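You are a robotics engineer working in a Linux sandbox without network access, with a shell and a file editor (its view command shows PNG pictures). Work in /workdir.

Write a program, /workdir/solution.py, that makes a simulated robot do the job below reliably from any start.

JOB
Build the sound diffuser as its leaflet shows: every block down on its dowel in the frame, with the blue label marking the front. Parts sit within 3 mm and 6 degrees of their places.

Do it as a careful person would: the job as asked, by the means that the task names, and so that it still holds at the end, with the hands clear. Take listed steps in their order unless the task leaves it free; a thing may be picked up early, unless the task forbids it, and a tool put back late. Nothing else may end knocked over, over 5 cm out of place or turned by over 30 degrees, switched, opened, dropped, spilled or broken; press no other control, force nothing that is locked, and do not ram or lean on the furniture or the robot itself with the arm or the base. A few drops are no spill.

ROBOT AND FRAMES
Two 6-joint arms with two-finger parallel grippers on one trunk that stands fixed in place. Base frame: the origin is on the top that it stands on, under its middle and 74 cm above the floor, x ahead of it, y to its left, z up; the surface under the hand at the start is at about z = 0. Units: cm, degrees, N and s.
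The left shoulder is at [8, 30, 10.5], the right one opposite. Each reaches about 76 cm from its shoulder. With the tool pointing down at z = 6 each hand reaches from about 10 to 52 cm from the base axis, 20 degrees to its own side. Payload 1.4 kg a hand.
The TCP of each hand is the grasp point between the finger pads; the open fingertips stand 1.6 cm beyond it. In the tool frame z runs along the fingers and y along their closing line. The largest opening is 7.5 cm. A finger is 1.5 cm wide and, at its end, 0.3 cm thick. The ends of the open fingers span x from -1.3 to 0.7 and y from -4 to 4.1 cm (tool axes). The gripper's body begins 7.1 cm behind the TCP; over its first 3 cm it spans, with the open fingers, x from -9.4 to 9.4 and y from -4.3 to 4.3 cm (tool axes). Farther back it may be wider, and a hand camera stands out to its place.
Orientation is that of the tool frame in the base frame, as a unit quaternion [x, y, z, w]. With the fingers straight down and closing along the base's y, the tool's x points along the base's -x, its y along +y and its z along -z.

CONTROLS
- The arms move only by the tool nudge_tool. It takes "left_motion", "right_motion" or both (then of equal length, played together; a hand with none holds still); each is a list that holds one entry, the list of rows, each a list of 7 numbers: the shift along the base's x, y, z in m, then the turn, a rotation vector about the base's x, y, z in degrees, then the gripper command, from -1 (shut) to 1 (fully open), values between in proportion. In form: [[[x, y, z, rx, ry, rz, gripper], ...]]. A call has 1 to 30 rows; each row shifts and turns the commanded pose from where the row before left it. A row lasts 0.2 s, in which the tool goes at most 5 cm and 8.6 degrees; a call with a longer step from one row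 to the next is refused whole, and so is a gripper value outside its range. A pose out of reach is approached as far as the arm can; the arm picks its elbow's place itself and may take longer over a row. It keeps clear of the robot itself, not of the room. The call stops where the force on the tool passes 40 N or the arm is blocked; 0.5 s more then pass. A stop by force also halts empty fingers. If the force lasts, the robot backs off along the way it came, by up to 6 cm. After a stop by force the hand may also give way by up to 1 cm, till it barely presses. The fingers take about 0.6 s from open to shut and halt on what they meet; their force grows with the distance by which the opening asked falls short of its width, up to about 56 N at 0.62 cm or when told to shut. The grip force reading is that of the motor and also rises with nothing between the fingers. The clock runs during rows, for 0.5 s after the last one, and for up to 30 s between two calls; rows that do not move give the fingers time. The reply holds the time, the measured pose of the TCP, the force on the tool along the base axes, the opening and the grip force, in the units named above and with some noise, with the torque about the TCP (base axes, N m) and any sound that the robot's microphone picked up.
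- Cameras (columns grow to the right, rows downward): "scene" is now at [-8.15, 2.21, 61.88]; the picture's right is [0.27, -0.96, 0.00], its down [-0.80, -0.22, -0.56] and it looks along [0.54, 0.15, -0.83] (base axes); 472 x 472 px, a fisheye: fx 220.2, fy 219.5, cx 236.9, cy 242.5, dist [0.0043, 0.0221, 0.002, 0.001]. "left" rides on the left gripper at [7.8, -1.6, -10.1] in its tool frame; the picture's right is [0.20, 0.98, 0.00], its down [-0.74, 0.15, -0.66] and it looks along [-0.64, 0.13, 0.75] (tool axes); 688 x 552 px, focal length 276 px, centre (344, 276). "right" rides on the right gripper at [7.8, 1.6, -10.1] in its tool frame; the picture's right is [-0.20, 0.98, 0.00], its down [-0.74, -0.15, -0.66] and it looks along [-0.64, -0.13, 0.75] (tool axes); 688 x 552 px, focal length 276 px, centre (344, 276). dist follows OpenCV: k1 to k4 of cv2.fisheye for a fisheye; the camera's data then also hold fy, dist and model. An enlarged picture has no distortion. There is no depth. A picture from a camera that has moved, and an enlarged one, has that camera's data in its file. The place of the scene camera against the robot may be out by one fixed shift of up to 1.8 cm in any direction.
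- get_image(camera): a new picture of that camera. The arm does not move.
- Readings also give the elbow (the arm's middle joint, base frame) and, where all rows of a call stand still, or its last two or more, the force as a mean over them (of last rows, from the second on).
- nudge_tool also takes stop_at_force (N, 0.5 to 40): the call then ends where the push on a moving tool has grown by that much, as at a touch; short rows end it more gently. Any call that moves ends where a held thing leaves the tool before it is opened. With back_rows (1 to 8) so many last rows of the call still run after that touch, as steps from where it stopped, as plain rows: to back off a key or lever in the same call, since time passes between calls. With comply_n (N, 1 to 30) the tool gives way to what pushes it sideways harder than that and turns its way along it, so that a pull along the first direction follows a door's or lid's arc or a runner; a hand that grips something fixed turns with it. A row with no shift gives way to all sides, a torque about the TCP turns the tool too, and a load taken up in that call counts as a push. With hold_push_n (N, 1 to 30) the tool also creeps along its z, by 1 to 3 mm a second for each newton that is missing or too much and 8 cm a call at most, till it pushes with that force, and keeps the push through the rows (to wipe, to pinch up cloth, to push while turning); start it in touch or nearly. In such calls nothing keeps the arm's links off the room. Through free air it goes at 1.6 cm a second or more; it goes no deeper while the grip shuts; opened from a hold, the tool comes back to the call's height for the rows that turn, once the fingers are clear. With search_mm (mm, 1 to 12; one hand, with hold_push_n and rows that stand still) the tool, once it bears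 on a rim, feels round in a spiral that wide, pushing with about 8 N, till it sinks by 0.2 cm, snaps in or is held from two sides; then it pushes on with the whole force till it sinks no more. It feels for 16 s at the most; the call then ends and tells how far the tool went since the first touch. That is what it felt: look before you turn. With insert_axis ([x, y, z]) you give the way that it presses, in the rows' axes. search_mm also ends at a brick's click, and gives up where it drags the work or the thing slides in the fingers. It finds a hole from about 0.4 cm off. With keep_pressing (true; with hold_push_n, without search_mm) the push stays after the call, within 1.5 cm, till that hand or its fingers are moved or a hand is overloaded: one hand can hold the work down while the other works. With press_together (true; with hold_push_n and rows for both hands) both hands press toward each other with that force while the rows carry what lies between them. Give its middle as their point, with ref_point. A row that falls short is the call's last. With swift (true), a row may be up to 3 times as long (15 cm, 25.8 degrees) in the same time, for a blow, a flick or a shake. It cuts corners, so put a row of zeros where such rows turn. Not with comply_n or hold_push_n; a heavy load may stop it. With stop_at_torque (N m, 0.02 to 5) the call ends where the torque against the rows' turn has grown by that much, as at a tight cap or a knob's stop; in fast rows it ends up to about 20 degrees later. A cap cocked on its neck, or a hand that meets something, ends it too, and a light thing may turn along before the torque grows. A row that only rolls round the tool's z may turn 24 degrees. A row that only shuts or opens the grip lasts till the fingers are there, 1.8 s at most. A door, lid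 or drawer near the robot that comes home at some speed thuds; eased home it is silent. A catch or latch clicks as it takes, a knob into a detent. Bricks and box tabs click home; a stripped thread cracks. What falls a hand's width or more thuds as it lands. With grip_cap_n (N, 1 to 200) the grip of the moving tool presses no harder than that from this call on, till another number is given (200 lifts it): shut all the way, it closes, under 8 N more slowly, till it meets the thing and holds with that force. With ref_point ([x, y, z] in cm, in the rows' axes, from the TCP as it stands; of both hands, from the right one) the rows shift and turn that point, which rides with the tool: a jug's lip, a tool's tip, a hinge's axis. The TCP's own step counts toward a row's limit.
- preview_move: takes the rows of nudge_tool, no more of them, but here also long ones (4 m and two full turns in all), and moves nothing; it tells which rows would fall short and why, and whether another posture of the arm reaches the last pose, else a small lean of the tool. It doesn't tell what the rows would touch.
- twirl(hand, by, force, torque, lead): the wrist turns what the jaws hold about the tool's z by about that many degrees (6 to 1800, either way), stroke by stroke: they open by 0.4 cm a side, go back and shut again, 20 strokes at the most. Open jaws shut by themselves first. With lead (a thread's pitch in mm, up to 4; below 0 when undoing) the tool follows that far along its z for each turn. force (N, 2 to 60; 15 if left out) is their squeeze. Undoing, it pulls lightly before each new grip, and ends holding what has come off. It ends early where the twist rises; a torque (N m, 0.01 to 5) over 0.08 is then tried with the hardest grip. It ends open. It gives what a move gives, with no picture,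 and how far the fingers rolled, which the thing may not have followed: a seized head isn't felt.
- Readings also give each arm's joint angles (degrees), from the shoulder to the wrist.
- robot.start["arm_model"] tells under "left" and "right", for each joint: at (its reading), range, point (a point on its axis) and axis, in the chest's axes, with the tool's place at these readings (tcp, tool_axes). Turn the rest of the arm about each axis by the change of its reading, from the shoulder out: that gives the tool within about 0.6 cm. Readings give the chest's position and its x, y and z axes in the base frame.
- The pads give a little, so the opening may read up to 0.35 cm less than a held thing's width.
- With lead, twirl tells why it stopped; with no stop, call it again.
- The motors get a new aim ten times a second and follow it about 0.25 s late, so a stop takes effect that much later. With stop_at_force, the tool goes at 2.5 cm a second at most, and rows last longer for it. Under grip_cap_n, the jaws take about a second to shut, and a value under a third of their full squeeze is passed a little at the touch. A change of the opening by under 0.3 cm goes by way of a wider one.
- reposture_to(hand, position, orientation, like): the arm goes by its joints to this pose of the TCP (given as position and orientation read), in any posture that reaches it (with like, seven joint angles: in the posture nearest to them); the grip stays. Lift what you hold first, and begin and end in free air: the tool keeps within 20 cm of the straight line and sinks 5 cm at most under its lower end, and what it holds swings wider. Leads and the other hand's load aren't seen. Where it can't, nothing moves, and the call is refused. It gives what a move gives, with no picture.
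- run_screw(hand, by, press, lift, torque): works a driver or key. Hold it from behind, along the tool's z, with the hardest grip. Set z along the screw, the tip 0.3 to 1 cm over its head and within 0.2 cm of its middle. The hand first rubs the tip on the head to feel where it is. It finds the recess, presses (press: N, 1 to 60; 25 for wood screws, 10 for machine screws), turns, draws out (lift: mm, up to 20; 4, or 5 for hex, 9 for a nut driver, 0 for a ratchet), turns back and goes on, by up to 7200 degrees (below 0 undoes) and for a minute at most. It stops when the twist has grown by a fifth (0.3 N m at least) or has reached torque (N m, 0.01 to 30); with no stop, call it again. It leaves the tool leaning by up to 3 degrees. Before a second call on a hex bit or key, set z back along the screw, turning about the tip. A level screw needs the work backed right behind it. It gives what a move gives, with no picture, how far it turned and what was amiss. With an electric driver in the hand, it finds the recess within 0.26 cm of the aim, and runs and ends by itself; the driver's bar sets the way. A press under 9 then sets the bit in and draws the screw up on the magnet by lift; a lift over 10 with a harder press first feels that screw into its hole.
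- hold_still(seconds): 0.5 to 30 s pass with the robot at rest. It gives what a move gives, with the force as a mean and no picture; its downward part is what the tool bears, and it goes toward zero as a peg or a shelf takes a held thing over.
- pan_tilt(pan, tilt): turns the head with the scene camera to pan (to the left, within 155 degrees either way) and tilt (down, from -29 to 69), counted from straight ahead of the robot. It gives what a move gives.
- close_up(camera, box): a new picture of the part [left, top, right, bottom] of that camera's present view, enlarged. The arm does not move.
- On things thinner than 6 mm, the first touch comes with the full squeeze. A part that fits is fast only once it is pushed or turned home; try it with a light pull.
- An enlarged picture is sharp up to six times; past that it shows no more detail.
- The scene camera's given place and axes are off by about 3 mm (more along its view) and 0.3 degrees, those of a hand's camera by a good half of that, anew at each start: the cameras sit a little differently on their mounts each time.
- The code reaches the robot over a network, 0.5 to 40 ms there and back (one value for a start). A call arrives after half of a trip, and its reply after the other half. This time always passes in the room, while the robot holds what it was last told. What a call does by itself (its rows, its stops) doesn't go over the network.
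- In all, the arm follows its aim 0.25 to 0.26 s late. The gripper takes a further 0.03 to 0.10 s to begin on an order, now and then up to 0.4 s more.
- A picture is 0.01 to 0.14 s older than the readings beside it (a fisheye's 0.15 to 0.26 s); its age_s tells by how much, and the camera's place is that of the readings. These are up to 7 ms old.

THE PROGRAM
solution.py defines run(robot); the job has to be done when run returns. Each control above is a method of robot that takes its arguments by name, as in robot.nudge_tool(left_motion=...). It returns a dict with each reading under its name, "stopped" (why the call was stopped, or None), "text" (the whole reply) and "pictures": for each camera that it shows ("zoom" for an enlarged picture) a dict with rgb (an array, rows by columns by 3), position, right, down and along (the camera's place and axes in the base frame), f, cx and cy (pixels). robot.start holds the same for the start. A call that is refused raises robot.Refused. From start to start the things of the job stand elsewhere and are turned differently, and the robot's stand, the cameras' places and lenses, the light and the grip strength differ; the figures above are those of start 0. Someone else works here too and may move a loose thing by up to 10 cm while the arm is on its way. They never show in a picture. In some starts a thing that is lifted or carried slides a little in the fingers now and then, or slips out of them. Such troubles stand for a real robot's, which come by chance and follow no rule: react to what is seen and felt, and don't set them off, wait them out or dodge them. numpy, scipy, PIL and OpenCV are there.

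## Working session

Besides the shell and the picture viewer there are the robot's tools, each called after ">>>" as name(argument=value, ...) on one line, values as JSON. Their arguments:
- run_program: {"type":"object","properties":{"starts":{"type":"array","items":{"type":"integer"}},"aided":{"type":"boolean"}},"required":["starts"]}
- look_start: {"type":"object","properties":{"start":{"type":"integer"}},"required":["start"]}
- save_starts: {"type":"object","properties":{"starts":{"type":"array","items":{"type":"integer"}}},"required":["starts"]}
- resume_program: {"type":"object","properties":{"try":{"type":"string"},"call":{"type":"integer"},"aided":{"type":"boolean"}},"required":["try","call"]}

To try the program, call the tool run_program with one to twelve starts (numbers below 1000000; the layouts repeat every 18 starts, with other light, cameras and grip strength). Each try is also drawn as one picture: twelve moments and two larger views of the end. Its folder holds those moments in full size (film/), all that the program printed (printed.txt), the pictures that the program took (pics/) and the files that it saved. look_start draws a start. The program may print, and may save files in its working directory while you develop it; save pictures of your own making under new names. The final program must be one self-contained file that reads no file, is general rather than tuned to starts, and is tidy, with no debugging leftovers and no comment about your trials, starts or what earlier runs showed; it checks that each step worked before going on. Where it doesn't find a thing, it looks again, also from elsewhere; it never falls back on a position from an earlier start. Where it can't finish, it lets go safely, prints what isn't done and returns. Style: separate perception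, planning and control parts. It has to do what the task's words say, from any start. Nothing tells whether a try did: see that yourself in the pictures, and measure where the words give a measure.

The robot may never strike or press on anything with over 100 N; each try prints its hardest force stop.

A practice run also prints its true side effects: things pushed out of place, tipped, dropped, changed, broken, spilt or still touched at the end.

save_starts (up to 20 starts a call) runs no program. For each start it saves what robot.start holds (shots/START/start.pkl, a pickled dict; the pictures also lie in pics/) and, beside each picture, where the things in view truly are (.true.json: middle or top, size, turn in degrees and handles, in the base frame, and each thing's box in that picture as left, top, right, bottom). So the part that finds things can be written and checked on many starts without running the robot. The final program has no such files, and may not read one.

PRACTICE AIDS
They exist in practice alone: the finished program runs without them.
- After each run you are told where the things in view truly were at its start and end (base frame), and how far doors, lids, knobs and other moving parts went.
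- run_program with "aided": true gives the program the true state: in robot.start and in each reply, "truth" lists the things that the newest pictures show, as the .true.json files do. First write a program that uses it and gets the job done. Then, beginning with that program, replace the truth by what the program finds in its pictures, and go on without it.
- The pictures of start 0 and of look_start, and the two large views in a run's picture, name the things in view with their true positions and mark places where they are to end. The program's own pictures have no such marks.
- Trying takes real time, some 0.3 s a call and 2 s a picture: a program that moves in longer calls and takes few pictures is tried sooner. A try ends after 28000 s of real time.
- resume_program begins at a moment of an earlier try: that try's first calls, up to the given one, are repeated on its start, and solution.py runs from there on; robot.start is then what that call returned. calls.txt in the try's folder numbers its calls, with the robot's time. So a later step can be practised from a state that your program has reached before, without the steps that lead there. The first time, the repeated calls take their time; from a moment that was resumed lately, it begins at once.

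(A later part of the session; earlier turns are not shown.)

```bash
cd /workdir && cat src/e_plan.py
```

```text
# ======================================================================================
# Planning
# ======================================================================================

PAD = np.array([0.05, 0.0, 0.8])    # middle of the part of the pads that holds a block
DEPTHS = (1.5, 1.0, 0.65)           # how far below the block's top that point may grip
TILTS = range(-15, 50, 5)
OPENINGS = (6.0, 5.0)               # of the fingers on their way to a block
RELEASE_OPENING = 4.7
APPROACH = 4.5                      # height of the hand above its grasp when it takes aim
RISE = 2.6                          # the part of that way which is straight down
HOVER = 1.6                         # height of a carried block above its neighbours when it takes aim
PUSH_LENGTH = 4.0
MIN_MARGIN = 3.0                    # to the ends of the joints' ranges
MAST = Box(flat_pose(-1, 0, 32), np.array([4.5, 4.5, 32.0]))
SIDES = np.array([[0.0, 1, 0], [-1, 0, 0], [0, -1, 0], [1, 0, 0]])


def grasp_pose(box, closing, tilt, depth, slide=0.0):
    """The tool's pose, in the box's axes, that grips it from above across one of its axes."""
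    up = box.pose[2, :3]
    up = unit(up - closing * (up @ closing))
    rotation = np.c_[np.cross(closing, up), closing, up] @ turn([0, -tilt, 0]) @ TOOL_DOWN
    start = np.array([0, 0, slide])
    point = start + up * (np.min((box.half - start * np.sign(up)) / (np.abs(up) + 1e-6)) - depth)
    return pose(rotation, point - rotation @ PAD)


def levels_around(world, cell):
    """Heights of the edges that a block has to pass on its way down into a cell, the highest first."""
    tops = {round(box.pose[2, 3] + box.half[2], 2) for other, box in world.seated.items()
            if np.abs(np.subtract(other, cell)).max() == 1}
    return sorted(tops | {DOWEL_TOP, RIM}, reverse=True)


@dataclass
class Move:
    """One block taken up and put down by one hand; into a cell, or else onto the table."""
    arm: ArmModel
    block: Block
    grasp: np.ndarray               # the tool in the block's axes
    opening: float
    cost: float
    target: np.ndarray = None       # the block's pose at the end
    cell: tuple = None


@dataclass
class Push:
    """A block that can't be gripped where it is, slid along by the shut fingers."""
    arm: ArmModel
    block: Block
    start: np.ndarray               # poses of the tool
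    end: np.ndarray
    cost: float


def cheapest(moves):
    return min((move for move in moves if move), key=lambda move: move.cost, default=None)


class Space:
    """Tells how well an arm, with what it holds, keeps clear of a set of things."""

    def __init__(self, world, arm, boxes):
        self.arm, self.room = arm, world.room
        self.boxes = boxes + [world.leaflet.box, MAST]
        self.centres = np.array([box.pose[:3, 3] for box in self.boxes])
        self.rotations = np.array([box.pose[:3, :3] for box in self.boxes])
        self.halves = np.array([box.half for box in self.boxes])

    def to_boxes(self, points, chosen=slice(None)):
        beyond = np.abs((points - self.centres[chosen, None]) @ self.rotations[chosen]) - self.halves[chosen, None]
        return np.sqrt((np.maximum(beyond, 0) ** 2).sum(axis=2)) + np.minimum(beyond.max(axis=2), 0)

    def gap(self, spheres):
        """The least distance of the spheres from the things, the walls and the clutter; 4 at the most."""
        points, radii = spheres[:, :3], spheres[:, 3]
        middle = points.mean(axis=0)
        near = self.to_boxes(middle[None])[:, 0] < np.max(np.linalg.norm(points - middle, axis=1) + radii) + 4
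        distances = np.vstack([self.to_boxes(points, near), *self.room.distances(points)])
        return min(4.0, float(np.min(distances - radii)))

    def box_gap(self, box):
        points = box.surface()
        return self.gap(np.c_[points, np.zeros(len(points))])

    def in_sight(self, eye, points):
        """Which of the points no thing hides from an eye."""
        start = (eye - self.centres[:, None]) @ self.rotations
        rays = (points - eye) @ self.rotations + 1e-12
        a, b = (-self.halves[:, None] - start) / rays, (self.halves[:, None] - start) / rays
        enter, leave = np.minimum(a, b).max(axis=2), np.maximum(a, b).min(axis=2)
        return ~((enter < leave) & (enter < 1) & (leave > 0)).any(axis=0)

    def clearance(self, tool, opening, load=None):
        joints = self.arm.joints(tool)
        if joints is None:
            return -9.0
        hand = self.arm.spheres(tool, opening)
        _, _, end, motor, _ = self.arm.skeleton(joints)
        spheres = np.vstack([hand, [[*motor, 5.0], [*end, 5.5]]])
        gaps = [self.gap(spheres), 3 * np.min(spheres[:, 2] - spheres[:, 3]), 3 * self.arm.own_gap(joints, hand)]
        if load is not None:
            box = Box(tool @ load.pose, load.half)
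            gaps += [self.box_gap(box) - 0.3, box.corners()[:, 2].min(), box.gap([self.arm.pedestal()])]
        return float(min(gaps))

    def strain(self, tool, opening, rise=RISE):
        """The cost of working at a pose and straight above it; None if that can't be done."""
        margin = self.arm.margin(raised(tool, rise))
        if margin >= MIN_MARGIN:
            margin = min(margin, self.arm.margin(raised(tool, -0.5)))
        if margin < MIN_MARGIN:
            return None
        gap = self.clearance(tool, opening)
        if gap >= 0:
            gap = min(gap, self.clearance(raised(tool, rise), opening))
        if gap < 0:
            return None
        hidden = 1 - self.in_sight(self.arm.eye(tool), apply(tool, PAD) + [0, 0, 1] + CORNER_SIGNS * [1.4, 1.4, 0.7])
        return 8 / margin + 0.6 / (gap + 0.15) + 2.5 * hidden.mean()

    def lifted(self, tool, height):
        """A pose above this one, leaning outward and shifted as little as the arm's reach allows."""
        offset = (tool[:3, 3] - self.arm.base) * [1, 1, 0]
        out = unit(offset)
        shift = out * np.interp(length(offset), [12, 20, 40], [0.15, 0, -0.05])
        for lean in range(0, 65, 3):
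            above = moved(raised(tool, max(0, height - tool[2, 3])), lean * shift, lean * np.cross(out, [0, 0, 1]))
            if self.arm.margin(above) >= MIN_MARGIN:
                return above
        return tool

    def path(self, start, goal, opening, load=None):
        """Poses that lead from start to goal, no higher than it takes to keep clear; None if none do."""
        ends = np.array([start[:3, 3], goal[:3, 3]])
        at_ends = np.array([self.clearance(tool, opening, load) for tool in (start, goal)])
        best, best_slack = None, -0.8
        for height in (14, 17, 20, 23, 27, 32, 11, 0) if load is None else (0, 8, 11, 14, 17, 20, 23, 27, 32):
            stops = [self.arm.joints(t) for t in (start, self.lifted(start, height), self.lifted(goal, height), goal)]
            if min(self.arm.kinematics.margin(stop) for stop in stops) < -2:
                continue
            poses = [self.arm.tool(joints) for a, b in zip(stops, stops[1:])
                     for joints in np.linspace(a, b, int(np.abs(b - a).max() / 2) + 2)[1:]]
            slack = np.inf
            for tool in poses:
                wanted = min(1.5, *(at_ends - 0.2 + 0.1 * np.linalg.norm((ends - tool[:3, 3])[:, :2], axis=1)))
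                slack = min(slack, self.clearance(tool, opening, load) - wanted)
                if slack < best_slack:
                    break
            if slack >= 0:
                return poses
            if slack > best_slack:
                best, best_slack = poses, slack
        return best


class Planner:
    """Chooses which hand takes which block to where, and how it grips."""

    def __init__(self, world, arms, setbacks=()):
        self.world, self.arms = world, arms
        self.setbacks = list(setbacks)      # (arm, tool pose) where a step went wrong

    def space(self, arm, without=None):
        others = [box for other in self.arms if other is not arm for box in other.boxes(other.parked)]
        return Space(self.world, arm, self.world.boxes(without) + others)

    def without(self, block):
        """A planner for the table as it is once this block has been taken up."""
        loose = [other for other in self.world.loose if other is not block]
        return Planner(replace(self.world, loose=loose), self.arms, self.setbacks)

    def cost(self, space, tool, opening, rise=RISE):
        strain = space.strain(tool, opening, rise)
        if strain is None:
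            return None
        return strain + sum(3.0 for arm, other in self.setbacks if arm is space.arm and alike(tool, other, 2, 20))

    def next_step(self, kind):
        """What to do next for the blocks of one kind, after clearing the frame of strays; None if nothing helps."""
        strays = [block for block in self.world.loose if self.world.on_frame(block)]
        blocks = strays or [block for block in self.world.loose if block.kind == kind]
        fittings = {arm: self.fittings(arm, kind) for arm in self.arms if not strays}
        move = cheapest(move for block in blocks if block.upright for move in self.direct_moves(block, fittings))
        if move and move.cost < 9:
            return move
        step = next(filter(None, (self.relay(block, fittings) for block in blocks)), None)
        if not move and (not step or step.cost > 15):
            step = cheapest([step] + [self.push(block) for block in blocks])
        return step or move or self.make_room(blocks)

    # ---- from the table into the frame ----

    def pick(self, space, block, grasp, depth):
        """The start of a move, with the better opening of the fingers; None if this grasp can't be made."""
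        for opening in OPENINGS:
            cost = self.cost(space, block.pose @ grasp, opening)
            if cost is not None:
                return Move(space.arm, block, grasp, opening, cost + 0.5 * (OPENINGS[0] - opening) + DEPTHS[0] - depth)
        return None

    def fitting_cost(self, space, tool, cell):
        return self.cost(space, tool, RELEASE_OPENING, levels_around(self.world, cell)[0] + HOVER - FLOOR)

    def fittings(self, arm, kind):
        """For each tilt and depth of the grip, the best way (cost, cell, tool pose) to put a block into the frame."""
        space, best = self.space(arm), {}
        for cell, tilt, side in itertools.product(self.world.open_cells(kind), TILTS, SIDES):
            for depth in DEPTHS[::-1]:
                tool = self.world.frame @ seat(cell, kind) @ grasp_pose(block_box(kind, np.eye(4)), side, tilt, depth)
                cost = self.fitting_cost(space, tool, cell)
                if cost is None:
                    break
                cost += ((tilt - 10) / 20) ** 2
                if cost < best.get((tilt, depth), [np.inf])[0]:
                    best[tilt, depth] = (cost, cell, tool)
        return best

    def direct_moves(self, block, fittings):
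        for arm, ways in fittings.items():
            space, least = self.space(arm, block), np.inf
            for (tilt, depth), (cost, cell, tool) in sorted(ways.items(), key=lambda way: way[1][0]):
                for side in SIDES if cost + 1 < least else ():
                    move = self.pick(space, block, grasp_pose(block_box(block.kind, np.eye(4)), side, tilt, depth), depth)
                    if move:
                        least = min(least, move.cost + cost)
                        yield replace(move, cost=move.cost + cost, target=tool @ inverse(move.grasp), cell=cell)

    # ---- onto a better place on the table ----

    def picks(self, arm, block):
        """All sorts of ways to take a block, however it lies; the best first."""
        space, end = self.space(arm, block), HEIGHTS[block.kind] / 2 - 1.4
        slides = (0, end, -end) if end > 0.5 and abs(block.pose[2, 2]) < 0.9 else (0,)
        moves = [self.pick(space, block, grasp_pose(block.box, side, tilt, depth, slide), depth)
                 for side in SIDES if abs(block.pose[2, :3] @ side) < 0.75
                 for tilt, depth, slide in itertools.product(range(-48, 57, 8), DEPTHS[::2], slides)]
        return sorted(filter(None, moves), key=lambda move: move.cost)

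    def free_spots(self, arm, near):
        """Places on the table in easy reach with room around them, the roomiest and nearest first."""
        points = np.c_[GRID[::4, ::4].reshape(-1, 2), np.ones(GRID[::4, ::4, 0].size)]
        points = points[(points[:, 0] > 8) & (np.abs(np.linalg.norm(points - arm.base, axis=1) - 31) < 14)]
        room = np.vstack([self.space(arm).to_boxes(points), *self.world.room.distances(points)]).min(axis=0)
        spots = []
        for index in np.argsort(0.1 * np.linalg.norm(points - near, axis=1) - np.minimum(room, 8)):
            if room[index] > 4.2 and len(spots) < 10 and all(length(points[index, :2] - s) > 5.5 for s in spots):
                spots.append(points[index, :2])
        return spots

    def set_downs(self, picks, upright, spots):
        """Moves that stand a block up, or else lay it on its side: the best for each spot and direction."""
        if not picks:
            return []
        arm, box, rests = picks[0].arm, picks[0].block.box, []
        for pick in picks:
            closing = pick.grasp[:3, 1]
            for angle in (0, 8, -8, 15, -15) if upright else (90, -90, 75, -75, 105, -105):
                rotation = turn(angle * closing)
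                rest = pose(rotation, [0, 0, np.abs(rotation[2]) @ box.half])
                hand = arm.spheres(rest @ pick.grasp, OPENINGS[0])
                if np.min(hand[:, 2] - hand[:, 3]) > 0.1:
                    tilt = 180 - lean_of(rest @ pick.grasp)
                    rests.append((pick.cost + abs(wrap(angle, 90)) / 5 + (tilt / 45) ** 2, pick, rest))
        space, moves = self.space(arm), {}
        for cost, pick, rest in sorted(rests, key=lambda r: r[0])[:14]:
            axis = rest[:3, 0 if upright else 2]
            for (number, spot), yaw in itertools.product(enumerate(spots), range(0, 360, 30)):
                if (number, yaw) not in moves:
                    target = flat_pose(*spot, 0, yaw - np.degrees(np.arctan2(axis[1], axis[0]))) @ rest
                    more = self.cost(space, target @ pick.grasp, OPENINGS[0])
                    if more is not None and space.box_gap(Box(target, box.half)) > 1.2:
                        moves[number, yaw] = replace(pick, cost=cost + more + 0.15 * number, target=target)
        return sorted(moves.values(), key=lambda move: move.cost)

    def table_moves(self, block, upright, spot_count=10):
        """Moves that take a block to another place on the table, the best first."""
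        after, moves = self.without(block), []
        for arm, belief in itertools.product(self.arms, [block] if block.ends_known else [block, block.reversed()]):
            spots = after.free_spots(arm, (block.middle + self.world.frame[:3, 3]) / 2)[:spot_count]
            moves += after.set_downs(after.picks(arm, belief), upright, spots)
        return sorted(moves, key=lambda move: move.cost)

    def relay(self, block, fittings):
        """A move after which the block is one step nearer to going into the frame."""
        after = self.without(block)
        for move in self.table_moves(block, True)[:90:3]:
            if not fittings or any(m.cost < 9 for m in after.direct_moves(Block(block.kind, move.target), fittings)):
                return move
            if not block.upright:
                return move
        if block.upright:
            return None
        lying = self.table_moves(block, False)
        handy = [move for move in lying if move.target[:2, 2] @ unit(move.arm.base - move.target[:3, 3])[:2] > 0.3]
        onward = (move for move in handy[:12] if after.table_moves(Block(block.kind, move.target), True, 4))
        return next(onward, lying[0] if lying and not block.on_table else None)

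    def push(self, block):
        """A push that brings a block to where it has more room and is in better reach."""
        pushes, box = [], block.box
        height = 1.0 if block.on_table else block.middle[2]
        for arm, direction in itertools.product(self.arms, range(0, 360, 20)):
            space, along = self.space(arm, block), turn([0, 0, direction])[:, 0]
            gaps = [space.box_gap(Box(moved(box.pose, part * PUSH_LENGTH * along), box.half)) for part in (0, 0.5, 1)]
            if min(gaps[1:]) < min(gaps[0] - 0.2, 0.5):
                continue
            outcome = abs(length(block.middle + PUSH_LENGTH * along - arm.base) - 30) - gaps[2]
            outcome -= abs(length(block.middle - arm.base) - 30)
            behind = np.max((block.middle - box.corners()) @ along) + 1.1
            tip = np.r_[block.middle[:2], height] - behind * along
            for tilt, lean in itertools.product((-25, -12, 0, 15, 30), (0, 12, -12, 24, -24)):
                rotation = turn(lean * along) @ tool_pose(tip, direction + 180, tilt)[:3, :3]
                start = pose(rotation, tip - rotation @ FINGER_TIP)
                end = moved(start, (PUSH_LENGTH + 1.1) * along)
                costs = [self.cost(space, tool, 0.0) for tool in (start, end)]
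                hand = arm.spheres(start, 0.0)
                if None not in costs and np.min(box.distance(hand[:, :3]) - hand[:, 3]) > 0.25:
                    pushes.append(Push(arm, block, start, end, 12 + outcome + 0.5 * sum(costs)))
        return cheapest(pushes)

    def make_room(self, blocks):
        """A move that takes a neighbour of these blocks out of the way."""
        def distance(block):
            return min(length(block.middle - other.middle) for other in blocks)

        seated = [Block(self.world.pattern[cell], self.world.frame @ box.pose) for cell, box in self.world.seated.items()]
        for others, reach in ((self.world.loose, 20), (seated, 7)):
            for block in sorted((b for b in others if blocks and b not in blocks and distance(b) < reach), key=distance):
                for move in self.table_moves(block, True):
                    if distance(Block(block.kind, move.target)) > reach:
                        return move
        return None

    # ---- where to look from ----

    def frame_viewpoints(self, arm):
        """A few unlike poses from which the hand's camera sees the frame."""
        space, centre, poses = self.space(arm), self.world.frame[:3, 3], []
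        heading, top = arm.heading_to(centre), max(box.corners()[:, 2].max() for box in self.world.assembly())
        for swivel, tilts in ((0, (20, 30, 40)), (50, (10, 20, 30)), (-50, (10, 20, 30)), (0, (0, 5, 10))):
            options = (tool_pose(centre + turn([0, 0, heading]) @ [-back, 0, max(height, top + 5)], heading + swivel, tilt)
                       for back in range(0, 32, 4) for height in (13, 16) for tilt in tilts)
            poses += itertools.islice((tool for tool in options if arm.margin(tool) > 6
                                       and space.clearance(tool, OPENINGS[0]) > 3), 1)
        return poses

    def viewpoint(self, points, random):
        """The arm and pose whose camera sees most of the points from near, and which of them; None if none does."""
        best, most = None, 0.0
        for arm in self.arms:
            space = Space(self.world, arm, self.world.boxes() + [other.pedestal() for other in self.arms])
            for point in random.choice(points, 250):
                tool = tool_pose([0, 0, 0], arm.heading_to(point) + random.uniform(-115, 115), random.uniform(-35, 45))
                camera = tool @ arm.mount
                tool = moved(tool, point - apply(camera, [0, -0.35, 1] * np.full(3, random.uniform(20, 32))))
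                if tool[2, 3] < 13 or arm.margin(tool) < 5 or space.clearance(tool, OPENINGS[0]) < 2.5:
                    continue
                x, y, z = apply(inverse(tool @ arm.mount), points).T
                seen = (np.abs(x) < z) & (y > -0.8 * z) & (y < -0.15 * z) & (z < 38) & space.in_sight(arm.eye(tool), points)
                if np.sum(1 / z[seen]) > most:
                    best, most = (arm, tool, seen), np.sum(1 / z[seen])
        return best
```

```bash
cd /workdir && sed -n 1,330p src/d_see.py
```

```text
# ======================================================================================
# Perception
# ======================================================================================

TABLE_COLOUR = np.array([84.0, 96.0, 82.0])
EDGE_DIRECTIONS = 12
HOLE_CONTRAST = 0.02


def camera_pose(picture):
    axes = np.array([picture["right"], picture["down"], picture["along"]]).T
    return pose(Rotation.from_matrix(axes).as_matrix(), picture["position"])


def colour_gain(rgb):
    """Factors that take a camera's colour cast and brightness out, judged by the green table top."""
    pixels = cv2.blur(rgb, (5, 5)).reshape(-1, 3).astype(float)
    green = (pixels[:, 1] > 35) & (pixels[:, 1] ** 2 > 1.2 * pixels[:, 0] * pixels[:, 2])
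    green &= (pixels[:, 1] > 0.98 * pixels[:, 0]) & (pixels[:, 1] > 0.98 * pixels[:, 2])
    return TABLE_COLOUR / np.median(pixels[green], axis=0) if green.sum() > 500 else np.ones(3)


def stitch(pictures):
    """One picture out of enlarged ones that were taken from the same place."""
    f = float(np.mean([p["f"] for p in pictures]))
    low = np.min([np.array([-p["cx"], -p["cy"]]) / p["f"] for p in pictures], axis=0)
    high = np.max([(np.array(p["rgb"].shape[1::-1]) - [p["cx"], p["cy"]]) / p["f"] for p in pictures], axis=0)
    size, centre, total = tuple(int(v) for v in (high - low) * f), -low * f, 0
    for p in pictures:
        rows, columns = (np.minimum(np.arange(n), np.arange(n)[::-1]) for n in p["rgb"].shape[:2])
        weight = np.minimum.outer(rows, columns)[..., None].astype(np.float32) ** 2
        scale = f / p["f"]
        warp = np.c_[scale * np.eye(2), centre - 0.5 - scale * (np.array([p["cx"], p["cy"]]) - 0.5)]
        total = total + cv2.warpAffine(np.dstack([p["rgb"] * weight, weight]), warp, size)
    rgb = np.rint(total[..., :3] / (total[..., 3:] + 1e-6)).astype(np.uint8)
    return {**pictures[0], "f": f, "cx": centre[0], "cy": centre[1], "rgb": rgb, "covered": total[..., 3] > 4}


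class View:
    """A pinhole picture with its camera, its edges and its colours."""

    def __init__(self, picture, where, gain):
        self.rgb, self.pose, self.gain = picture["rgb"], where, gain
        self.f, self.centre = picture["f"], np.array([picture["cx"], picture["cy"]]) - 0.5
        self.size = np.array(self.rgb.shape[1::-1])
        self.usable = np.zeros(self.rgb.shape[:2], np.uint8)
        self.usable[3:-3, 3:-3] = 1
        self.usable &= picture.get("covered", True)

    @property
    def eye(self):
        return self.pose[:3, 3]

    def reduced(self, factor):
        """The same view with fewer pixels."""
        if factor > 0.8:
            return self
        rgb, usable = (cv2.resize(image, None, fx=factor, fy=factor, interpolation=cv2.INTER_AREA)
                       for image in (self.rgb, self.usable))
        cx, cy = factor * (self.centre + 0.5)
        return View({"rgb": rgb, "f": factor * self.f, "cx": cx, "cy": cy, "covered": usable}, self.pose, self.gain)

    def project(self, points):
        local = (points - self.eye) @ self.pose[:3, :3]
        return local[..., :2] / np.maximum(local[..., 2:], 0.3) * self.f + self.centre

    def rays(self, pixels):
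        flat = (np.asarray(pixels, float) - self.centre) / self.f
        return np.concatenate([flat, np.ones_like(flat[..., :1])], axis=-1) @ self.pose[:3, :3].T

    def on_plane(self, pixels, height):
        rays = self.rays(pixels)
        return self.eye + rays * (height - self.eye[2]) / np.minimum(rays[..., 2:], -0.05)

    def lookup(self, image, pixels, layer=None):
        index = np.clip(np.rint(pixels), 0, self.size - 1).astype(int)
        return image[index[..., 1], index[..., 0]] if layer is None else image[layer, index[..., 1], index[..., 0]]

    def paint(self, image, corners, value, grow=0):
        """Fills the outline of a convex body."""
        outline = cv2.convexHull(np.rint(np.clip(self.project(corners), -2e4, 2e4)).astype(np.int32))
        cv2.fillConvexPoly(image, outline, value)
        if grow:
            cv2.polylines(image, [outline], True, value, 2 * grow)

    def from_above(self, image, grid, height):
        """The image sampled at a grid of x, y positions on a level plane."""
        pixels = self.project(np.dstack([grid, np.full(grid.shape[:2], height)]))
        return cv2.remap(image.astype(np.float32), pixels.astype(np.float32), None, cv2.INTER_LINEAR)

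    def sees(self, points, blockers=(), grow=0.1):
        visible = self.lookup(self.usable, self.project(points)) > 0
        for box in blockers:
            visible[visible] = ~box.hides(self.eye, points[visible], grow)
        return visible

    @cached_property
    def gradients(self):
        """Colour gradients along x and y, and the contrast that counts as clear at each pixel."""
        smooth = cv2.GaussianBlur(self.rgb.astype(np.float32), (0, 0), 0.9)
        clear = 0.35 * np.sqrt(cv2.blur(smooth.max(axis=2), (7, 7)) + 10)
        return cv2.Sobel(smooth, -1, 1, 0) / 8, cv2.Sobel(smooth, -1, 0, 1) / 8, clear

    @cached_property
    def edge_layers(self):
        """For each direction of a line, how clearly such a line passes near each pixel."""
        gx, gy, clear = self.gradients
        xx, xy, yy = (gx * gx).sum(axis=2), (gx * gy).sum(axis=2), (gy * gy).sum(axis=2)
        layers = []
        for angle in np.arange(EDGE_DIRECTIONS) * np.pi / EDGE_DIRECTIONS:
            c, s = float(np.cos(angle)), float(np.sin(angle))
            along = np.abs(c * c * xx + 2 * c * s * xy + s * s * yy)
            contrast = np.maximum(np.sqrt(np.abs(xx + yy - along)) - 2.5 * np.sqrt(along) - 1, 0)
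            layers.append(cv2.GaussianBlur(contrast / (contrast + clear), (0, 0), 1.3))
        return np.array(layers)

    def edges_across(self, pixels, normals, reach, stretch):
        """Offsets and weights of the edges that cross each pixel's normal, judged over a stretch of them."""
        steps = np.arange(-reach - 1, reach + 2)
        line = pixels[:, None] + normals[:, None] * steps[:, None]
        side, count = (normals[:, ::-1] * [1.8, -1.8])[:, None], int(np.clip(stretch / 2.5, 1, 5))
        gx, gy, clear = (np.mean([cv2.remap(image, (line + k * side).astype(np.float32), None, cv2.INTER_CUBIC,
                                            borderMode=cv2.BORDER_REPLICATE) for k in range(-count, count + 1)], axis=0)
                         for image in self.gradients)
        nx, ny = normals.T[:, :, None, None]
        across, along = np.linalg.norm(gx * nx + gy * ny, axis=2), np.linalg.norm(gy * nx - gx * ny, axis=2)
        before, here, after = across[:, :-2], across[:, 1:-1], across[:, 2:]
        contrast = np.maximum(here - 2 * along[:, 1:-1] - 0.5 / count ** 0.5, 0) * ((here > before) & (here >= after))
        fraction = 0.5 * (before - after) / np.minimum(before - 2 * here + after, -1e-6)
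        return steps[1:-1] + np.clip(fraction, -0.5, 0.5), contrast / (contrast + clear[:, 1:-1] / count ** 0.5)

    @cached_property
    def colours(self):
        """The colour class of each pixel."""
        smooth = cv2.GaussianBlur(self.rgb.astype(np.float32), (0, 0), 1.2) * self.gain.astype(np.float32)
        red, green, blue = cv2.split(smooth + 3)
        warm, yellow = np.log(red / green), np.log(green / blue)
        return np.select([(yellow < -0.2) & (warm < -0.1) & (blue > 45),
                          (warm > 0.4) & (yellow > 0.7 * warm),
                          (warm > 0.4) | ((warm > 0.28) & (yellow < 0.5 * warm)),
                          (warm > 0.07) & (yellow > 0.22) & (red > 50),
                          (warm < -0.055) & (yellow > 0.03) & (green > 33),
                          green < 100,
                          yellow < 0.22], [BLUE, ORANGE, RED, CREAM, GREEN, BLACK, WHITE], OTHER).astype(np.uint8)


@dataclass
class Fit:
    pose: np.ndarray
    support: float      # share of the visible edge points that lie on an edge of the picture
    count: int          # number of visible edge points


def align_edges(offsets, weights, jacobian, spread, state, search):
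    """The change of pose that brings most edge points onto edges, and how well each then lies."""
    starts, widths = [np.zeros(6)], (1.6, 1.2, 1.0, 0.8, 0.8)
    if search:
        reach = offsets.shape[1] // 2
        near = cv2.GaussianBlur(cv2.dilate(weights.astype(np.float32), np.ones((1, 3))), (9, 1), 1.5)
        some = np.arange(0, len(jacobian), 1 + len(jacobian) // 300)
        random = np.random.default_rng(0)
        trials = random.normal(size=(3000, 6)) * spread * random.uniform(0.4, 1.3, (3000, 1)) - state
        index = np.clip(np.rint(trials @ jacobian[some].T).astype(int) + reach, 0, 2 * reach)
        starts += list(trials[np.argsort(-near[some, index].sum(axis=1))[:8]])
        widths = (3, 3, 2.5, 2, 2, 1.5, 1.5, 1.2)
    strongest = np.argsort(-weights, axis=1)[:, :8]
    offsets, weights = np.take_along_axis(offsets, strongest, 1), np.take_along_axis(weights, strongest, 1)
    results = []
    for change in starts:
        for width in widths:
            match = weights * np.exp(-0.5 * ((offsets - (jacobian @ change)[:, None]) / width) ** 2)
            total = match.sum(axis=1)
            trust = total / (total + 0.15) / (2 * width ** 2)
            target = (match * offsets).sum(axis=1) / (total + 1e-9)
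            change = np.linalg.solve(jacobian.T @ (jacobian * trust[:, None]) + np.diag(spread ** -2.0),
                                     jacobian.T @ (trust * target) - state / spread ** 2)
        results.append((change, match.max(axis=1)))
    return max(results, key=lambda r: r[1].sum() - 0.5 * np.sum(((state + r[0]) / spread) ** 2))


def fit_pose(view, shape, guess, spread, blockers=(), pivot=None, search=True):
    """Fits a shape's edges to a picture. Spread is the guess's error along and about the pivot's axes."""
    spread, state = np.asarray(spread, float), np.zeros(6)
    pivot = pose(position=guess[:3, 3]) if pivot is None else pivot
    relative = inverse(pivot) @ guess

    def placed(values):
        return pivot @ pose(turn(values[3:]), values[:3]) @ relative

    for wide in (True, False, False) if search else (False, False):
        where = placed(state)
        points, visible = shape.seen_from(apply(inverse(where), view.eye))
        visible[visible] = view.sees(apply(where, points[visible]), blockers)
        points = points[visible]
        if len(points) < 12:
            return Fit(guess, 0.0, 0)
        pixels = view.project(apply(where, points))
        along = view.project(apply(where, points + EDGE_SPACING * shape.tangents[visible])) - pixels
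        normals = unit(along)[:, ::-1] * [-1, 1]
        jacobian = np.array([((view.project(apply(placed(state + step), points)) - pixels) * normals).sum(axis=1)
                             for step in 1e-3 * np.eye(6)]).T * 1e3
        reach = int(np.clip(3 * np.median(np.linalg.norm(jacobian * spread, axis=1)), 5, 90)) if wide else 5
        edges = view.edges_across(pixels, normals, reach, np.median(np.linalg.norm(along, axis=1)))
        change, match = align_edges(*edges, jacobian, spread, state, wide)
        state = state + change
    return Fit(placed(state), float(np.mean(match > 0.22)), len(points))


def colour_share(view, block, blockers=()):
    """How much of the block's visible surface has its colour, and how much of its near side is visible."""
    points, normals = face_points(np.linspace(-0.8, 0.8, 5))
    points = apply(block.pose, points * block.box.half)
    area = np.prod(block.box.half) / (np.abs(normals) @ block.box.half)
    weight = area * np.maximum((unit(view.eye - points) * (normals @ block.pose[:3, :3].T)).sum(axis=1), 0)
    visible = weight * view.sees(points, blockers)
    right = view.lookup(view.colours, view.project(points)) == block.kind
    return float((visible * right).sum() / (visible.sum() + 1e-9)), float(visible.sum() / weight.sum())


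# ---- the frame and the leaflet -------------------------------------------------------

GRID_STEP, GRID_CORNER = 0.5, np.array([-10.0, -90.0])
GRID = GRID_CORNER + GRID_STEP * np.dstack(np.meshgrid(np.arange(200), np.arange(380)))


def find_frame(view, world):
    """The frame's pose: a rectangle of pale wood with a blue label on one long side, and its blocks so far."""
    patch = GRID_STEP * np.dstack(np.meshgrid(np.arange(-36, 37), np.arange(-36, 37)))
    kinds = {cell: world.pattern[cell] for cell in world.seated}
    wood = view.from_above(np.isin(view.colours, (CREAM, BLUE, *kinds.values())), GRID, RIM)
    label = view.from_above(view.colours == BLUE, GRID, RIM)
    tops = {kind: view.from_above(view.colours == kind, GRID, FLOOR + HEIGHTS[kind]) for kind in set(kinds.values())}
    guesses = []
    for yaw in range(0, 360, 4):
        local = patch @ turn([0, 0, yaw])[:2, :2]
        beyond = (np.abs(local) - OUTER).max(axis=2)
        inside, around = beyond < 0, (beyond > 0.3) & (beyond < 2.5)
        front = (np.abs(local - LABEL[:2]) < [LABEL_HALF, 1.2]).all(axis=2)
        score = cv2.filter2D(wood, -1, inside / inside.sum() - around / around.sum())
        score += cv2.filter2D(label, -1, 0.5 * front / front.sum())
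        for kind, top in tops.items():
            cells = sum((np.abs(local - cell_centre(cell)) < 1.5).all(axis=2) for cell in kinds if kinds[cell] == kind)
            score += cv2.filter2D(top, -1, 0.5 * cells / cells.sum())
        _, best, _, (column, row) = cv2.minMaxLoc(score)
        guesses.append((best, flat_pose(*GRID[row, column], 0, yaw)))
    guess = max(guesses, key=lambda g: g[0])[1]
    fit = max((fit_pose(view, frame_shape(world.seated), guess @ flat_pose(0, 0, 0, yaw), [0.7, 0.7, 0.5, 0.2, 0.2, 3])
               for yaw in ((0, 180) if world.seated else (0,))), key=lambda f: f.support + label_share(view, f.pose))
    return fit.pose if fit.support > 0.5 and (world.seated or label_share(view, fit.pose) > 0.15) else None


def label_share(view, frame):
    points = apply(frame, LABEL + np.linspace([-3, 0, 0], [3, 0, 0], 25))
    return np.mean(view.lookup(view.colours, view.project(points)) == BLUE)


def panel_shape(scale):
    """The lines of the leaflet's drawing from above."""
    half = PITCH * np.array([COLUMNS, ROWS]) / 2
    lines = [([x, -half[1], 0], [x, half[1], 0]) for x in np.linspace(-half[0], half[0], COLUMNS + 1)]
    lines += [([-half[0], y, 0], [half[0], y, 0]) for y in np.linspace(-half[1], half[1], ROWS + 1)]
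    edges = [(*(scale * np.array(line)), np.zeros((2, 3))) for line in lines]
    return Shape.of(edges + ring_edges(scale * OUTER * SQUARE_CORNERS, 0), [])


def guess_panels(view, scale):
    """Poses at which a drawing of this scale would show its wooden border on the paper, the likeliest first."""
    ring = np.vstack([np.linspace(a, b, 9)[1:-1] for a, b in zip(SQUARE_CORNERS, np.roll(SQUARE_CORNERS, 1, axis=0))])
    flat = [ring * (OUTER + INNER) / 2, ring * (OUTER + 0.7), np.array([cell_centre(cell) for cell in CELLS])]
    dark = np.isin(view.colours, (ORANGE, RED, BLACK))
    blue = cv2.blur(view.rgb[..., 2], (3, 3)).astype(np.float32)
    stride = max(2, round(view.f / 250))
    mixed = np.minimum(*(cv2.blur(mask.astype(np.float32), (25 * stride, 25 * stride))
                         for mask in (view.colours == RED, view.colours == CREAM)))
    rays = unit(view.rays(np.argwhere(mixed[::stride, ::stride] > 0.08)[:, ::-1] * stride))
    guesses = []
    for heading, distance in itertools.product(range(-32, 33, 8), scale * np.geomspace(110, 200, 11)):
        rotation = turn([0, 0, heading - 90]) @ turn([62, 0, 0])
        centres = view.eye + distance * np.vstack([rays, view.pose[:3, 2]])
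        border, paper, cells = (view.project(centres[:, None] + scale * points @ rotation[:, :2].T) for points in flat)
        framed = (view.lookup(blue, paper) > 1.4 * view.lookup(blue, border)) & ~view.lookup(dark, border)
        score = framed.mean(axis=1) + np.minimum(view.lookup(dark, cells).mean(axis=1), 0.7)
        guesses.append((score.max(), pose(rotation, centres[score.argmax()])))
    return [guess for _, guess in sorted(guesses, key=lambda g: -g[0])]


def find_leaflet(view):
    """The leaflet, found by its drawing from above and by where the paper meets the table; else None."""
    scale = 0.5
    fit = max((fit_pose(view, panel_shape(scale), guess, [0.3, 0.3, 2, 4, 4, 1.5],
                        pivot=pose(axes_along(guess[:3, 3] - view.eye), guess[:3, 3]))
               for guess in guess_panels(view, scale)[:8]), key=lambda f: f.support)
    if fit.support < 0.6:
        return None
    xs, ys = np.arange(-45, 45, 0.2), np.arange(-12, 0, 0.1)
    grid = np.dstack([*np.meshgrid(xs, ys), np.zeros((len(ys), len(xs)))])
    sheet = view.lookup(cv2.blur(view.rgb, (3, 3)), view.project(apply(fit.pose, grid)))
    beside = np.abs(np.abs(grid[..., 0]) - scale * OUTER[0] - 0.4) < 0.2
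    paper = (sheet > 0.75 * np.median(sheet[beside & (grid[..., 1] > -4)], axis=0)).all(axis=2).astype(np.uint8)
    _, labels = cv2.connectedComponents(cv2.morphologyEx(paper, cv2.MORPH_CLOSE, np.ones((5, 75))))
    paper = labels == np.bincount(labels[beside & (paper > 0)], minlength=1).argmax()
    columns = np.flatnonzero(paper.any(axis=0))
    left, right, foot = xs[columns[0]], xs[columns[-1]], np.median(ys[paper.argmax(axis=0)[columns]])
    middle = apply(fit.pose, [(left + right) / 2, foot, 0])
    factor = (view.eye[2] - 0.3) / (view.eye[2] - middle[2])
    rotation = fit.pose[:3, :3]
    box = Box(pose(rotation, view.eye + factor * (middle - view.eye)) @ flat_pose(0, 14, -5),
              np.array([factor * (right - left) / 2 + 1, 16, 5]))
    return Leaflet(pose(rotation, view.eye + factor * (fit.pose[:3, 3] - view.eye)), factor * scale, box)


def read_leaflet(view, leaflet, blockers):
    """The kind of block drawn in each cell that is in view, and whether the label is drawn at the bottom."""
    fit = fit_pose(view, panel_shape(leaflet.scale), leaflet.panel, [0.7, 0.7, 0.7, 2, 2, 2], blockers)
    if fit.support < 0.6:
        return {}
    patch = np.array([[*point, 0] for point in itertools.product(np.linspace(-1, 1, 7), repeat=2)])
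    smooth = cv2.blur(view.rgb, (3, 3))

    def colours(middle, half):
        points = apply(fit.pose, leaflet.scale * (np.r_[middle, 0] + patch * np.r_[half, 0]))
        return view.lookup(smooth, view.project(points[view.sees(points, blockers, grow=0.3)])) * view.gain + 3

    reading = {}
    wood = np.median(np.vstack([colours([side * (OUTER[0] + INNER[0]) / 2, 0], [0.2, 7]) for side in (-1, 1)]), axis=0)
    for cell in CELLS:
        samples = colours(cell_centre(cell), [1.3, 1.3])
        if len(samples) >= 10:
            red, green, blue = np.median(samples, axis=0)
```

```bash
cd /workdir && sed -n 330,630p src/d_see.py
```

```text
            red, green, blue = np.median(samples, axis=0)
            if red / green > 1.17 * wood[0] / wood[1]:
                reading[cell] = ORANGE if np.log(green / blue) > 0.7 * np.log(red / green) else RED
            else:
                reading[cell] = CREAM if green > 0.75 * wood[1] else BLACK
    for side in (1, -1):
        samples = colours(side * LABEL[:2], [LABEL_HALF - 0.3, 0.3])
        if np.sum(samples[:, 2] > 1.15 * samples[:, 0]) >= 5:
            reading["label below"] = side > 0
    return reading


def pattern_from(reading):
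    """The kind of block for each cell of the frame, once the reading is whole and fits the kit; else None."""
    kinds = [reading.get(cell) for cell in CELLS]
    if "label below" not in reading or any(kinds.count(kind) != len(CELLS) // len(KINDS) for kind in KINDS):
        return None
    return dict(zip(CELLS, kinds if reading["label below"] else kinds[::-1]))


class Room:
    """Distances from the table's edges, where the walls are, and from the other things that lie on it."""
    CLUTTER_HEIGHT = 3.0

    def __init__(self, view, known):
        green = cv2.morphologyEx((view.colours == GREEN).astype(np.uint8), cv2.MORPH_OPEN, np.ones((7, 7)))
        plan = (view.from_above(green, GRID, 0.0) > 0.5).astype(np.uint8)
        _, labels, stats, _ = cv2.connectedComponentsWithStats(plan)
        table = np.zeros_like(plan)
        cv2.fillConvexPoly(table, cv2.convexHull(cv2.findNonZero(plan & (stats[labels, 4] > 150))), 1)
        strange = view.usable & (view.colours != GREEN)
        for box in known:
            view.paint(strange, box.corners(), 0, grow=6)
        strange = cv2.morphologyEx(strange, cv2.MORPH_OPEN, np.ones((9, 9)))
        free = (view.from_above(strange, GRID, 1.0) < 0.5).astype(np.uint8) | (1 - table)
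        self.to_edge, self.to_clutter = (GRID_STEP * cv2.distanceTransform(image, cv2.DIST_L2, 5)
                                         for image in (table, free))

    def distances(self, points):
        index = np.rint((points[..., :2] - GRID_CORNER) / GRID_STEP).astype(int)
        column, row = np.moveaxis(np.clip(index, 0, np.array(GRID.shape[1::-1]) - 1), -1, 0)
        above = np.maximum(points[..., 2] - self.CLUTTER_HEIGHT, 0)
        return self.to_edge[row, column], np.hypot(self.to_clutter[row, column], above)


def hiding_places(view, world):
    """Places where the view shows neither bare table nor a known thing, so that a block may be there."""
    points = np.c_[GRID[::4, ::4].reshape(-1, 2), np.full(GRID[::4, ::4, 0].size, 2.0)]
    bare = view.sees(points) & (view.lookup(view.colours, view.project(points)) == GREEN)
    points = points[~bare & world.in_work_area(points) & (points[:, 0] > 9)]
    return points[np.min([box.distance(points) for box in world.boxes()], axis=0) > 1.8]


# ---- loose blocks --------------------------------------------------------------------

ON_TABLE = np.array([0.25, 0.25, 0.05, 0.1, 0.1, 5])     # error of a guess at a block that rests flat on the table
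ANYHOW = np.array([0.4, 0.4, 0.4, 5, 5, 5])              # and at one that may rest in any way


class Backdrop:
    """How the known things appear in a view, so that a search can heed what they hide and what they explain."""

    def __init__(self, view, world):
        self.view = view
        self.depth = np.full(view.usable.shape, np.inf, np.float32)
        self.kinds, faces = np.full_like(view.usable, OTHER), np.zeros_like(view.usable)
        kinds = [OTHER] * len(frame_boxes()) + [world.pattern[cell] for cell in world.seated]
        for number, (box, kind) in enumerate(zip(world.boxes(), kinds + [block.kind for block in world.loose])):
            covered = np.zeros_like(faces)
            view.paint(covered, box.corners(), 1)
            pixels = np.argwhere(covered)
            depth, axis = box.entry(view.eye, unit(view.rays(pixels[:, ::-1])))
            nearer = depth < self.depth[tuple(pixels.T)]
            where = tuple(pixels[nearer].T)
            self.depth[where], self.kinds[where], faces[where] = depth[nearer], kind, 1 + 3 * number + axis[nearer]
        self.novelty = np.where(cv2.morphologyEx(faces, cv2.MORPH_GRADIENT, np.ones((5, 5))) > 0, 0.35, 1.0)

    def unexplained(self, kind, width):
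        """Pixels amid patches of a block's colour that no known block accounts for."""
        known = cv2.dilate((self.kinds == kind).astype(np.uint8), np.ones((3, 3)))
        patches = ((self.view.colours == kind) & (self.view.usable > known)).astype(np.float32)
        return np.argwhere(cv2.blur(patches, (width, width)) > 0.2)[:, ::-1]

    def shows(self, points, pixels):
        distance = np.linalg.norm(points - self.view.eye, axis=-1)
        return self.view.lookup(self.view.usable, pixels) * (distance < self.view.lookup(self.depth, pixels) + 0.5)

    def score(self, kind, rotations, centres):
        """How well a block matches the edges and colours in each of these poses."""
        view, half, axes = self.view, block_box(kind, None).half, rotations.transpose(0, 2, 1)
        points, normals = face_points((-0.6, 0.6))
        towards = (unit(view.eye - centres)[:, None] @ rotations)[:, 0]
        points = centres[:, None] + (points * half) @ axes
        pixels = view.project(points)
        weight = np.maximum(towards @ normals.T, 0)
        shown = weight * self.shows(points, pixels)
        colour = (shown * (view.lookup(view.colours, pixels) == kind)).sum(axis=1) / (shown + 0.1 * weight).sum(axis=1)
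        likely = colour > 0.45
        ends = (centres[likely, None] + (CORNER_SIGNS * half) @ axes[likely])[:, BOX_EDGES]
        points = ends[:, :, :1] + (ends[:, :, 1:] - ends[:, :, :1]) * np.array([0.15, 0.38, 0.62, 0.85])[:, None]
        pixels = view.project(points)
        run = pixels[:, :, -1] - pixels[:, :, 0]
        layer = np.rint(np.arctan2(run[..., 1], run[..., 0]) * EDGE_DIRECTIONS / np.pi).astype(int) % EDGE_DIRECTIONS
        facing = (towards[likely, None] * CORNER_SIGNS[BOX_EDGES].mean(axis=1)).max(axis=2) > 0
        shown = facing[..., None] * self.shows(points, pixels)
        edges = shown * view.lookup(view.edge_layers, pixels, layer[..., None]) * view.lookup(self.novelty, pixels)
        scores = np.zeros(len(centres))
        scores[likely] = colour[likely] * edges.sum(axis=(1, 2)) / (shown.sum(axis=(1, 2)) + 4)
        return scores


def distinct_guesses(scores, rotations, centres, count, distance):
    chosen = []
    for index in np.argsort(-scores)[:3000]:
        if scores[index] < 0.08 or len(chosen) == count:
            break
        if not chosen or np.linalg.norm(centres[chosen] - centres[index], axis=1).min() > distance:
            chosen.append(index)
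    return [pose(rotations[index], centres[index]) for index in chosen]


def guess_standing(backdrop, world, kind):
    """The likeliest poses of further blocks of one kind that stand on the table."""
    view = backdrop.view
    stride = max(2, round(view.f / view.eye[2] / 3.5))
    pixels = backdrop.unexplained(kind, 9 * stride)
    places = view.on_plane(pixels[(pixels % stride == 0).all(axis=1)], HEIGHTS[kind] / 2)
    places = places[world.in_work_area(places)]
    rotations = [np.tile(turn([0, 0, yaw]), (len(places), 1, 1)) for yaw in range(0, 90, 9)]
    scores = np.concatenate([backdrop.score(kind, part, places) for part in rotations])
    return distinct_guesses(scores, np.concatenate(rotations), np.tile(places, (len(rotations), 1)),
                            2 * world.missing(kind) + 3, 1.2)


def random_attitudes(random, count):
    """Attitudes of a fallen block: mostly with a face or an edge level."""
    pitch = np.choose(random.integers(4, size=count), [0, 90, *np.degrees(np.arccos(random.random((2, count))))])
    roll = random.uniform(-45, 45, count) * (random.random(count) < 0.4)
    return Rotation.from_euler("ZYZ", np.c_[random.uniform(0, 360, count), pitch, roll], degrees=True).as_matrix()


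def guess_fallen(backdrops, world, kind, random):
    """The likeliest poses of a block that lies in any way: random poses, bred from a coarse view to a fine one."""
    view, half = backdrops[0].view, block_box(kind, None).half
    pixels = backdrops[0].unexplained(kind, 9)
    places = view.on_plane(pixels, 2.0)
    pixels = pixels[world.in_work_area(places) & (world.room.distances(view.on_plane(pixels, 1.0))[1] > 1)]
    if not len(pixels):
        return []
    count = int(np.clip(100 * len(pixels), 40000, 160000))
    rotations, pixels = random_attitudes(random, count), random.choice(pixels, count) + random.random((count, 2)) - 0.5
    highest = max(box.corners()[:, 2].max() for box in world.assembly()) + 0.3
    heights = np.abs(rotations[:, 2]) @ half + np.maximum(random.uniform(-0.4, 1, count), 0) * highest
    centres = view.on_plane(pixels, heights[:, None])
    scores = np.concatenate([backdrops[0].score(kind, rotations[first:first + 10000], centres[first:first + 10000])
                             for first in range(0, count, 10000)])
    best = np.argsort(-scores)[:160]
    rotations, centres = rotations[best], centres[best]
    for backdrop, step in zip([backdrops[0]] * 2 + [backdrops[1]] * 4, (1.0, 0.7, 0.7, 0.5, 0.35, 0.25)):
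        changes = step * random.normal(size=(50, 6)) * [0.3, 0.3, 0.3, 6, 6, 6] * (np.arange(50) > 0)[:, None]
        rotations = (Rotation.from_rotvec(changes[:, 3:], degrees=True).as_matrix() @ rotations[:, None])
        centres = centres[:, None] + changes[:, :3]
        scores = backdrop.score(kind, rotations.reshape(-1, 3, 3), centres.reshape(-1, 3)).reshape(len(best), -1)
        fittest = np.arange(len(best)), scores.argmax(axis=1)
        rotations, centres, scores = rotations[fittest], centres[fittest], scores[fittest]
    return distinct_guesses(scores, rotations, centres, 16, 0.7)


def judge_block(view, guess, spread, blockers):
    """The block fitted near a guess, and how well the picture bears it out (0 to 1)."""
    fit = fit_pose(view, block_shape(guess.kind), guess.pose, spread, blockers)
    block = replace(guess, pose=fit.pose)
    colour, _ = colour_share(view, block, blockers)
    return block, fit.support * min(1.0, colour / 0.85) * fit.count / (fit.count + 8)


def brought_to_rest(view, block, world):
    """The block shifted along the line of sight till it just touches what is under it; None if it can't rest."""
    supports, ray = world.boxes() + world.dowels() + [world.leaflet.box], block.middle - view.eye
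    for part in sorted(np.linspace(-0.07, 0.07, 57), key=abs):
        shifted = replace(block, pose=pose(block.pose[:3, :3], block.middle + part * ray))
        if -0.2 < min(shifted.box.gap(supports), shifted.box.corners()[:, 2].min()) < 0.05:
            return shifted
    return None


def add_blocks(world, found, needed):
    for block, quality in sorted(found, key=lambda f: -f[1]):
        if quality > needed and world.missing(block.kind) > 0 and block.box.gap(world.boxes()) > -0.4 and all(
                length(block.middle - box.pose[:3, 3]) > 2 for box in world.boxes()[len(frame_boxes()):]):
            world.loose.append(block if block.pose[2, 2] > 0 else block.reversed())
            world.loose[-1].q = quality  # DEV


def find_standing_blocks(view, world):
    """Adds the blocks that the world lacks and that stand on the table, the clearest first."""
    for needed in (0.72, 0.65, 0.6):
        lacking = [kind for kind in KINDS if world.missing(kind) > 0]
        if not lacking:
            return
        backdrop = Backdrop(view, world)
        add_blocks(world, [judge_block(view, Block(kind, guess), ON_TABLE, world.boxes())
                           for kind in lacking for guess in guess_standing(backdrop, world, kind)], needed)


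def find_fallen_blocks(view, world, random):
    """Adds the blocks that the world lacks, however they have come to rest."""
    while True:
        count, found = len(world.loose), []
        lacking = [kind for kind in KINDS if world.missing(kind) > 0]
        if not lacking:
            return
        backdrops = [Backdrop(view.reduced(density * view.eye[2] / view.f), world) for density in (5.5, 11)]
        for kind in lacking:
            for guess in guess_standing(backdrops[1], world, kind):
                block, quality = judge_block(view, Block(kind, guess, False), ON_TABLE, world.boxes())
                found.append((block, quality + 0.05))
            for guess in guess_fallen(backdrops, world, kind, random):
                block, quality = judge_block(view, Block(kind, guess, False), ANYHOW, world.boxes())
                block = brought_to_rest(view, block, world) if quality > 0.45 else None
                if block:
                    block, quality = judge_block(view, block, ANYHOW * [0.2, 0.2, 0.2, 1, 1, 1], world.boxes())
                    found.append((block, quality - 0.25 * (1 - colour_share(view, block, world.boxes())[1])))
        dev('fallen', [(b.kind, b.middle.round(1).tolist(), round(lean_of(b.pose)), round(q, 2)) for b, q in sorted(found, key=lambda f: -f[1])[:4]])  # DEV
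        add_blocks(world, sorted(found, key=lambda f: -f[1]), max([0.6] + [q - 0.1 for _, q in found]))
        if len(world.loose) == count:
            return


def track_frame(view, world):
    """Follows the frame to where it now is. Returns whether it was found."""
    fit = fit_pose(view, frame_shape(world.seated), world.frame, [0.3, 0.3, 0.01, 0.02, 0.02, 1.5], world.loose_boxes())
    frame = fit.pose if fit.support > 0.55 else find_frame(view, world)
    if frame is not None:
        dev('frame', round(fit.support, 2), difference(frame, world.frame)[[0, 1, 5]])  # DEV
        world.frame = flat_pose(*frame[:2, 3], 0, yaw_of(frame))
    return frame is not None


def is_seated(view, world, cell):
    """Whether the view shows the cell's block down in its place; None if too little of that place is in view."""
    kind = world.pattern[cell]
    block = Block(kind, world.frame @ seat(cell, kind))
    others = [box for box in world.boxes() if length(box.pose[:3, 3] - block.middle) > 0.5]
    top = apply(block.pose, [[x, y, HEIGHTS[kind] / 2] for x in (-1.6, 0, 1.6) for y in (-1.6, 0, 1.6)])
    if view.sees(top, others).mean() < 0.7:
        return None
    seen, quality = judge_block(view, block, [0.04, 0.04, 0.5, 0.2, 0.2, 3], others)
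    dev('seat', cell, round(quality, 2), difference(seen.pose, block.pose)[[2, 5]]) if cell in world.seated and (quality < .55 or not alike(seen.pose, block.pose, 0.2, 3)) or cell not in world.seated and quality > .3 else 0  # DEV
    return quality > (0.4 if cell in world.seated else 0.65) and alike(seen.pose, block.pose, 0.35, 5.5)


def track_blocks(view, world):
    """Forgets the blocks that are no longer where they were, and follows those that have shifted a little."""
    for block in list(world.loose):
        others = world.boxes(block)
        if colour_share(view, block, others)[1] > 0.35:
            seen, quality = judge_block(view, block, ON_TABLE if block.on_table else 0.5 * ANYHOW, others)
            if quality < 0.42:
                dev('lost', block.kind, block.middle, round(quality, 2))  # DEV
                world.loose.remove(block)
            elif block.on_table and quality > 0.6:
                block.pose = seen.pose


def hole_contrast(view, block, end, blockers):
    """How clearly one end (1 or -1) of a block shows a round hole; None if that end is not well in view."""
    face = block.pose @ flat_pose(0, 0, end * HEIGHTS[block.kind] / 2)
    steps = np.linspace(-1.3, 1.3, 53)
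    grid = np.dstack([*np.meshgrid(steps, steps), np.zeros((53, 53))])
    points = apply(face, grid)
    if end * unit(view.eye - face[:3, 3]) @ face[:3, 2] < 0.4 or not view.sees(points[12:41:4, 12:41:4], blockers).all():
        return None
    patch = np.log(cv2.GaussianBlur(view.lookup(cv2.blur(view.rgb, (3, 3)), view.project(points)).sum(axis=2) + 10.0,
                                    (0, 0), 1.2))
    gy, gx = np.gradient(patch)
    angles = np.radians(np.arange(0, 360, 15))
    circles = np.array(list(itertools.product(range(22, 31), range(22, 31), range(8, 14))))
    x, y = (np.rint(circles[:, [axis]] + circles[:, [2]] * part(angles)).astype(int)
            for axis, part in enumerate((np.cos, np.sin)))
    across = np.abs(gx[y, x] * np.cos(angles) + gy[y, x] * np.sin(angles))
    along = np.abs(gy[y, x] * np.cos(angles) - gx[y, x] * np.sin(angles))
    return float(np.max(np.percentile(across - along, 40, axis=1)))


def check_ends(view, block, blockers):
    """The block with its hole at the end where the view shows it to be."""
    top, bottom = (hole_contrast(view, block, end, blockers) for end in (1, -1))
    dev('hole', block.kind, top and round(100 * top, 1), bottom and round(100 * bottom, 1))  # DEV
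    if top is not None:
        return replace(block.reversed() if top > HOLE_CONTRAST else block, ends_known=True)
    if bottom is not None and not block.ends_known:
        return replace(block if bottom > HOLE_CONTRAST else block.reversed(), ends_known=True)
    return block
```

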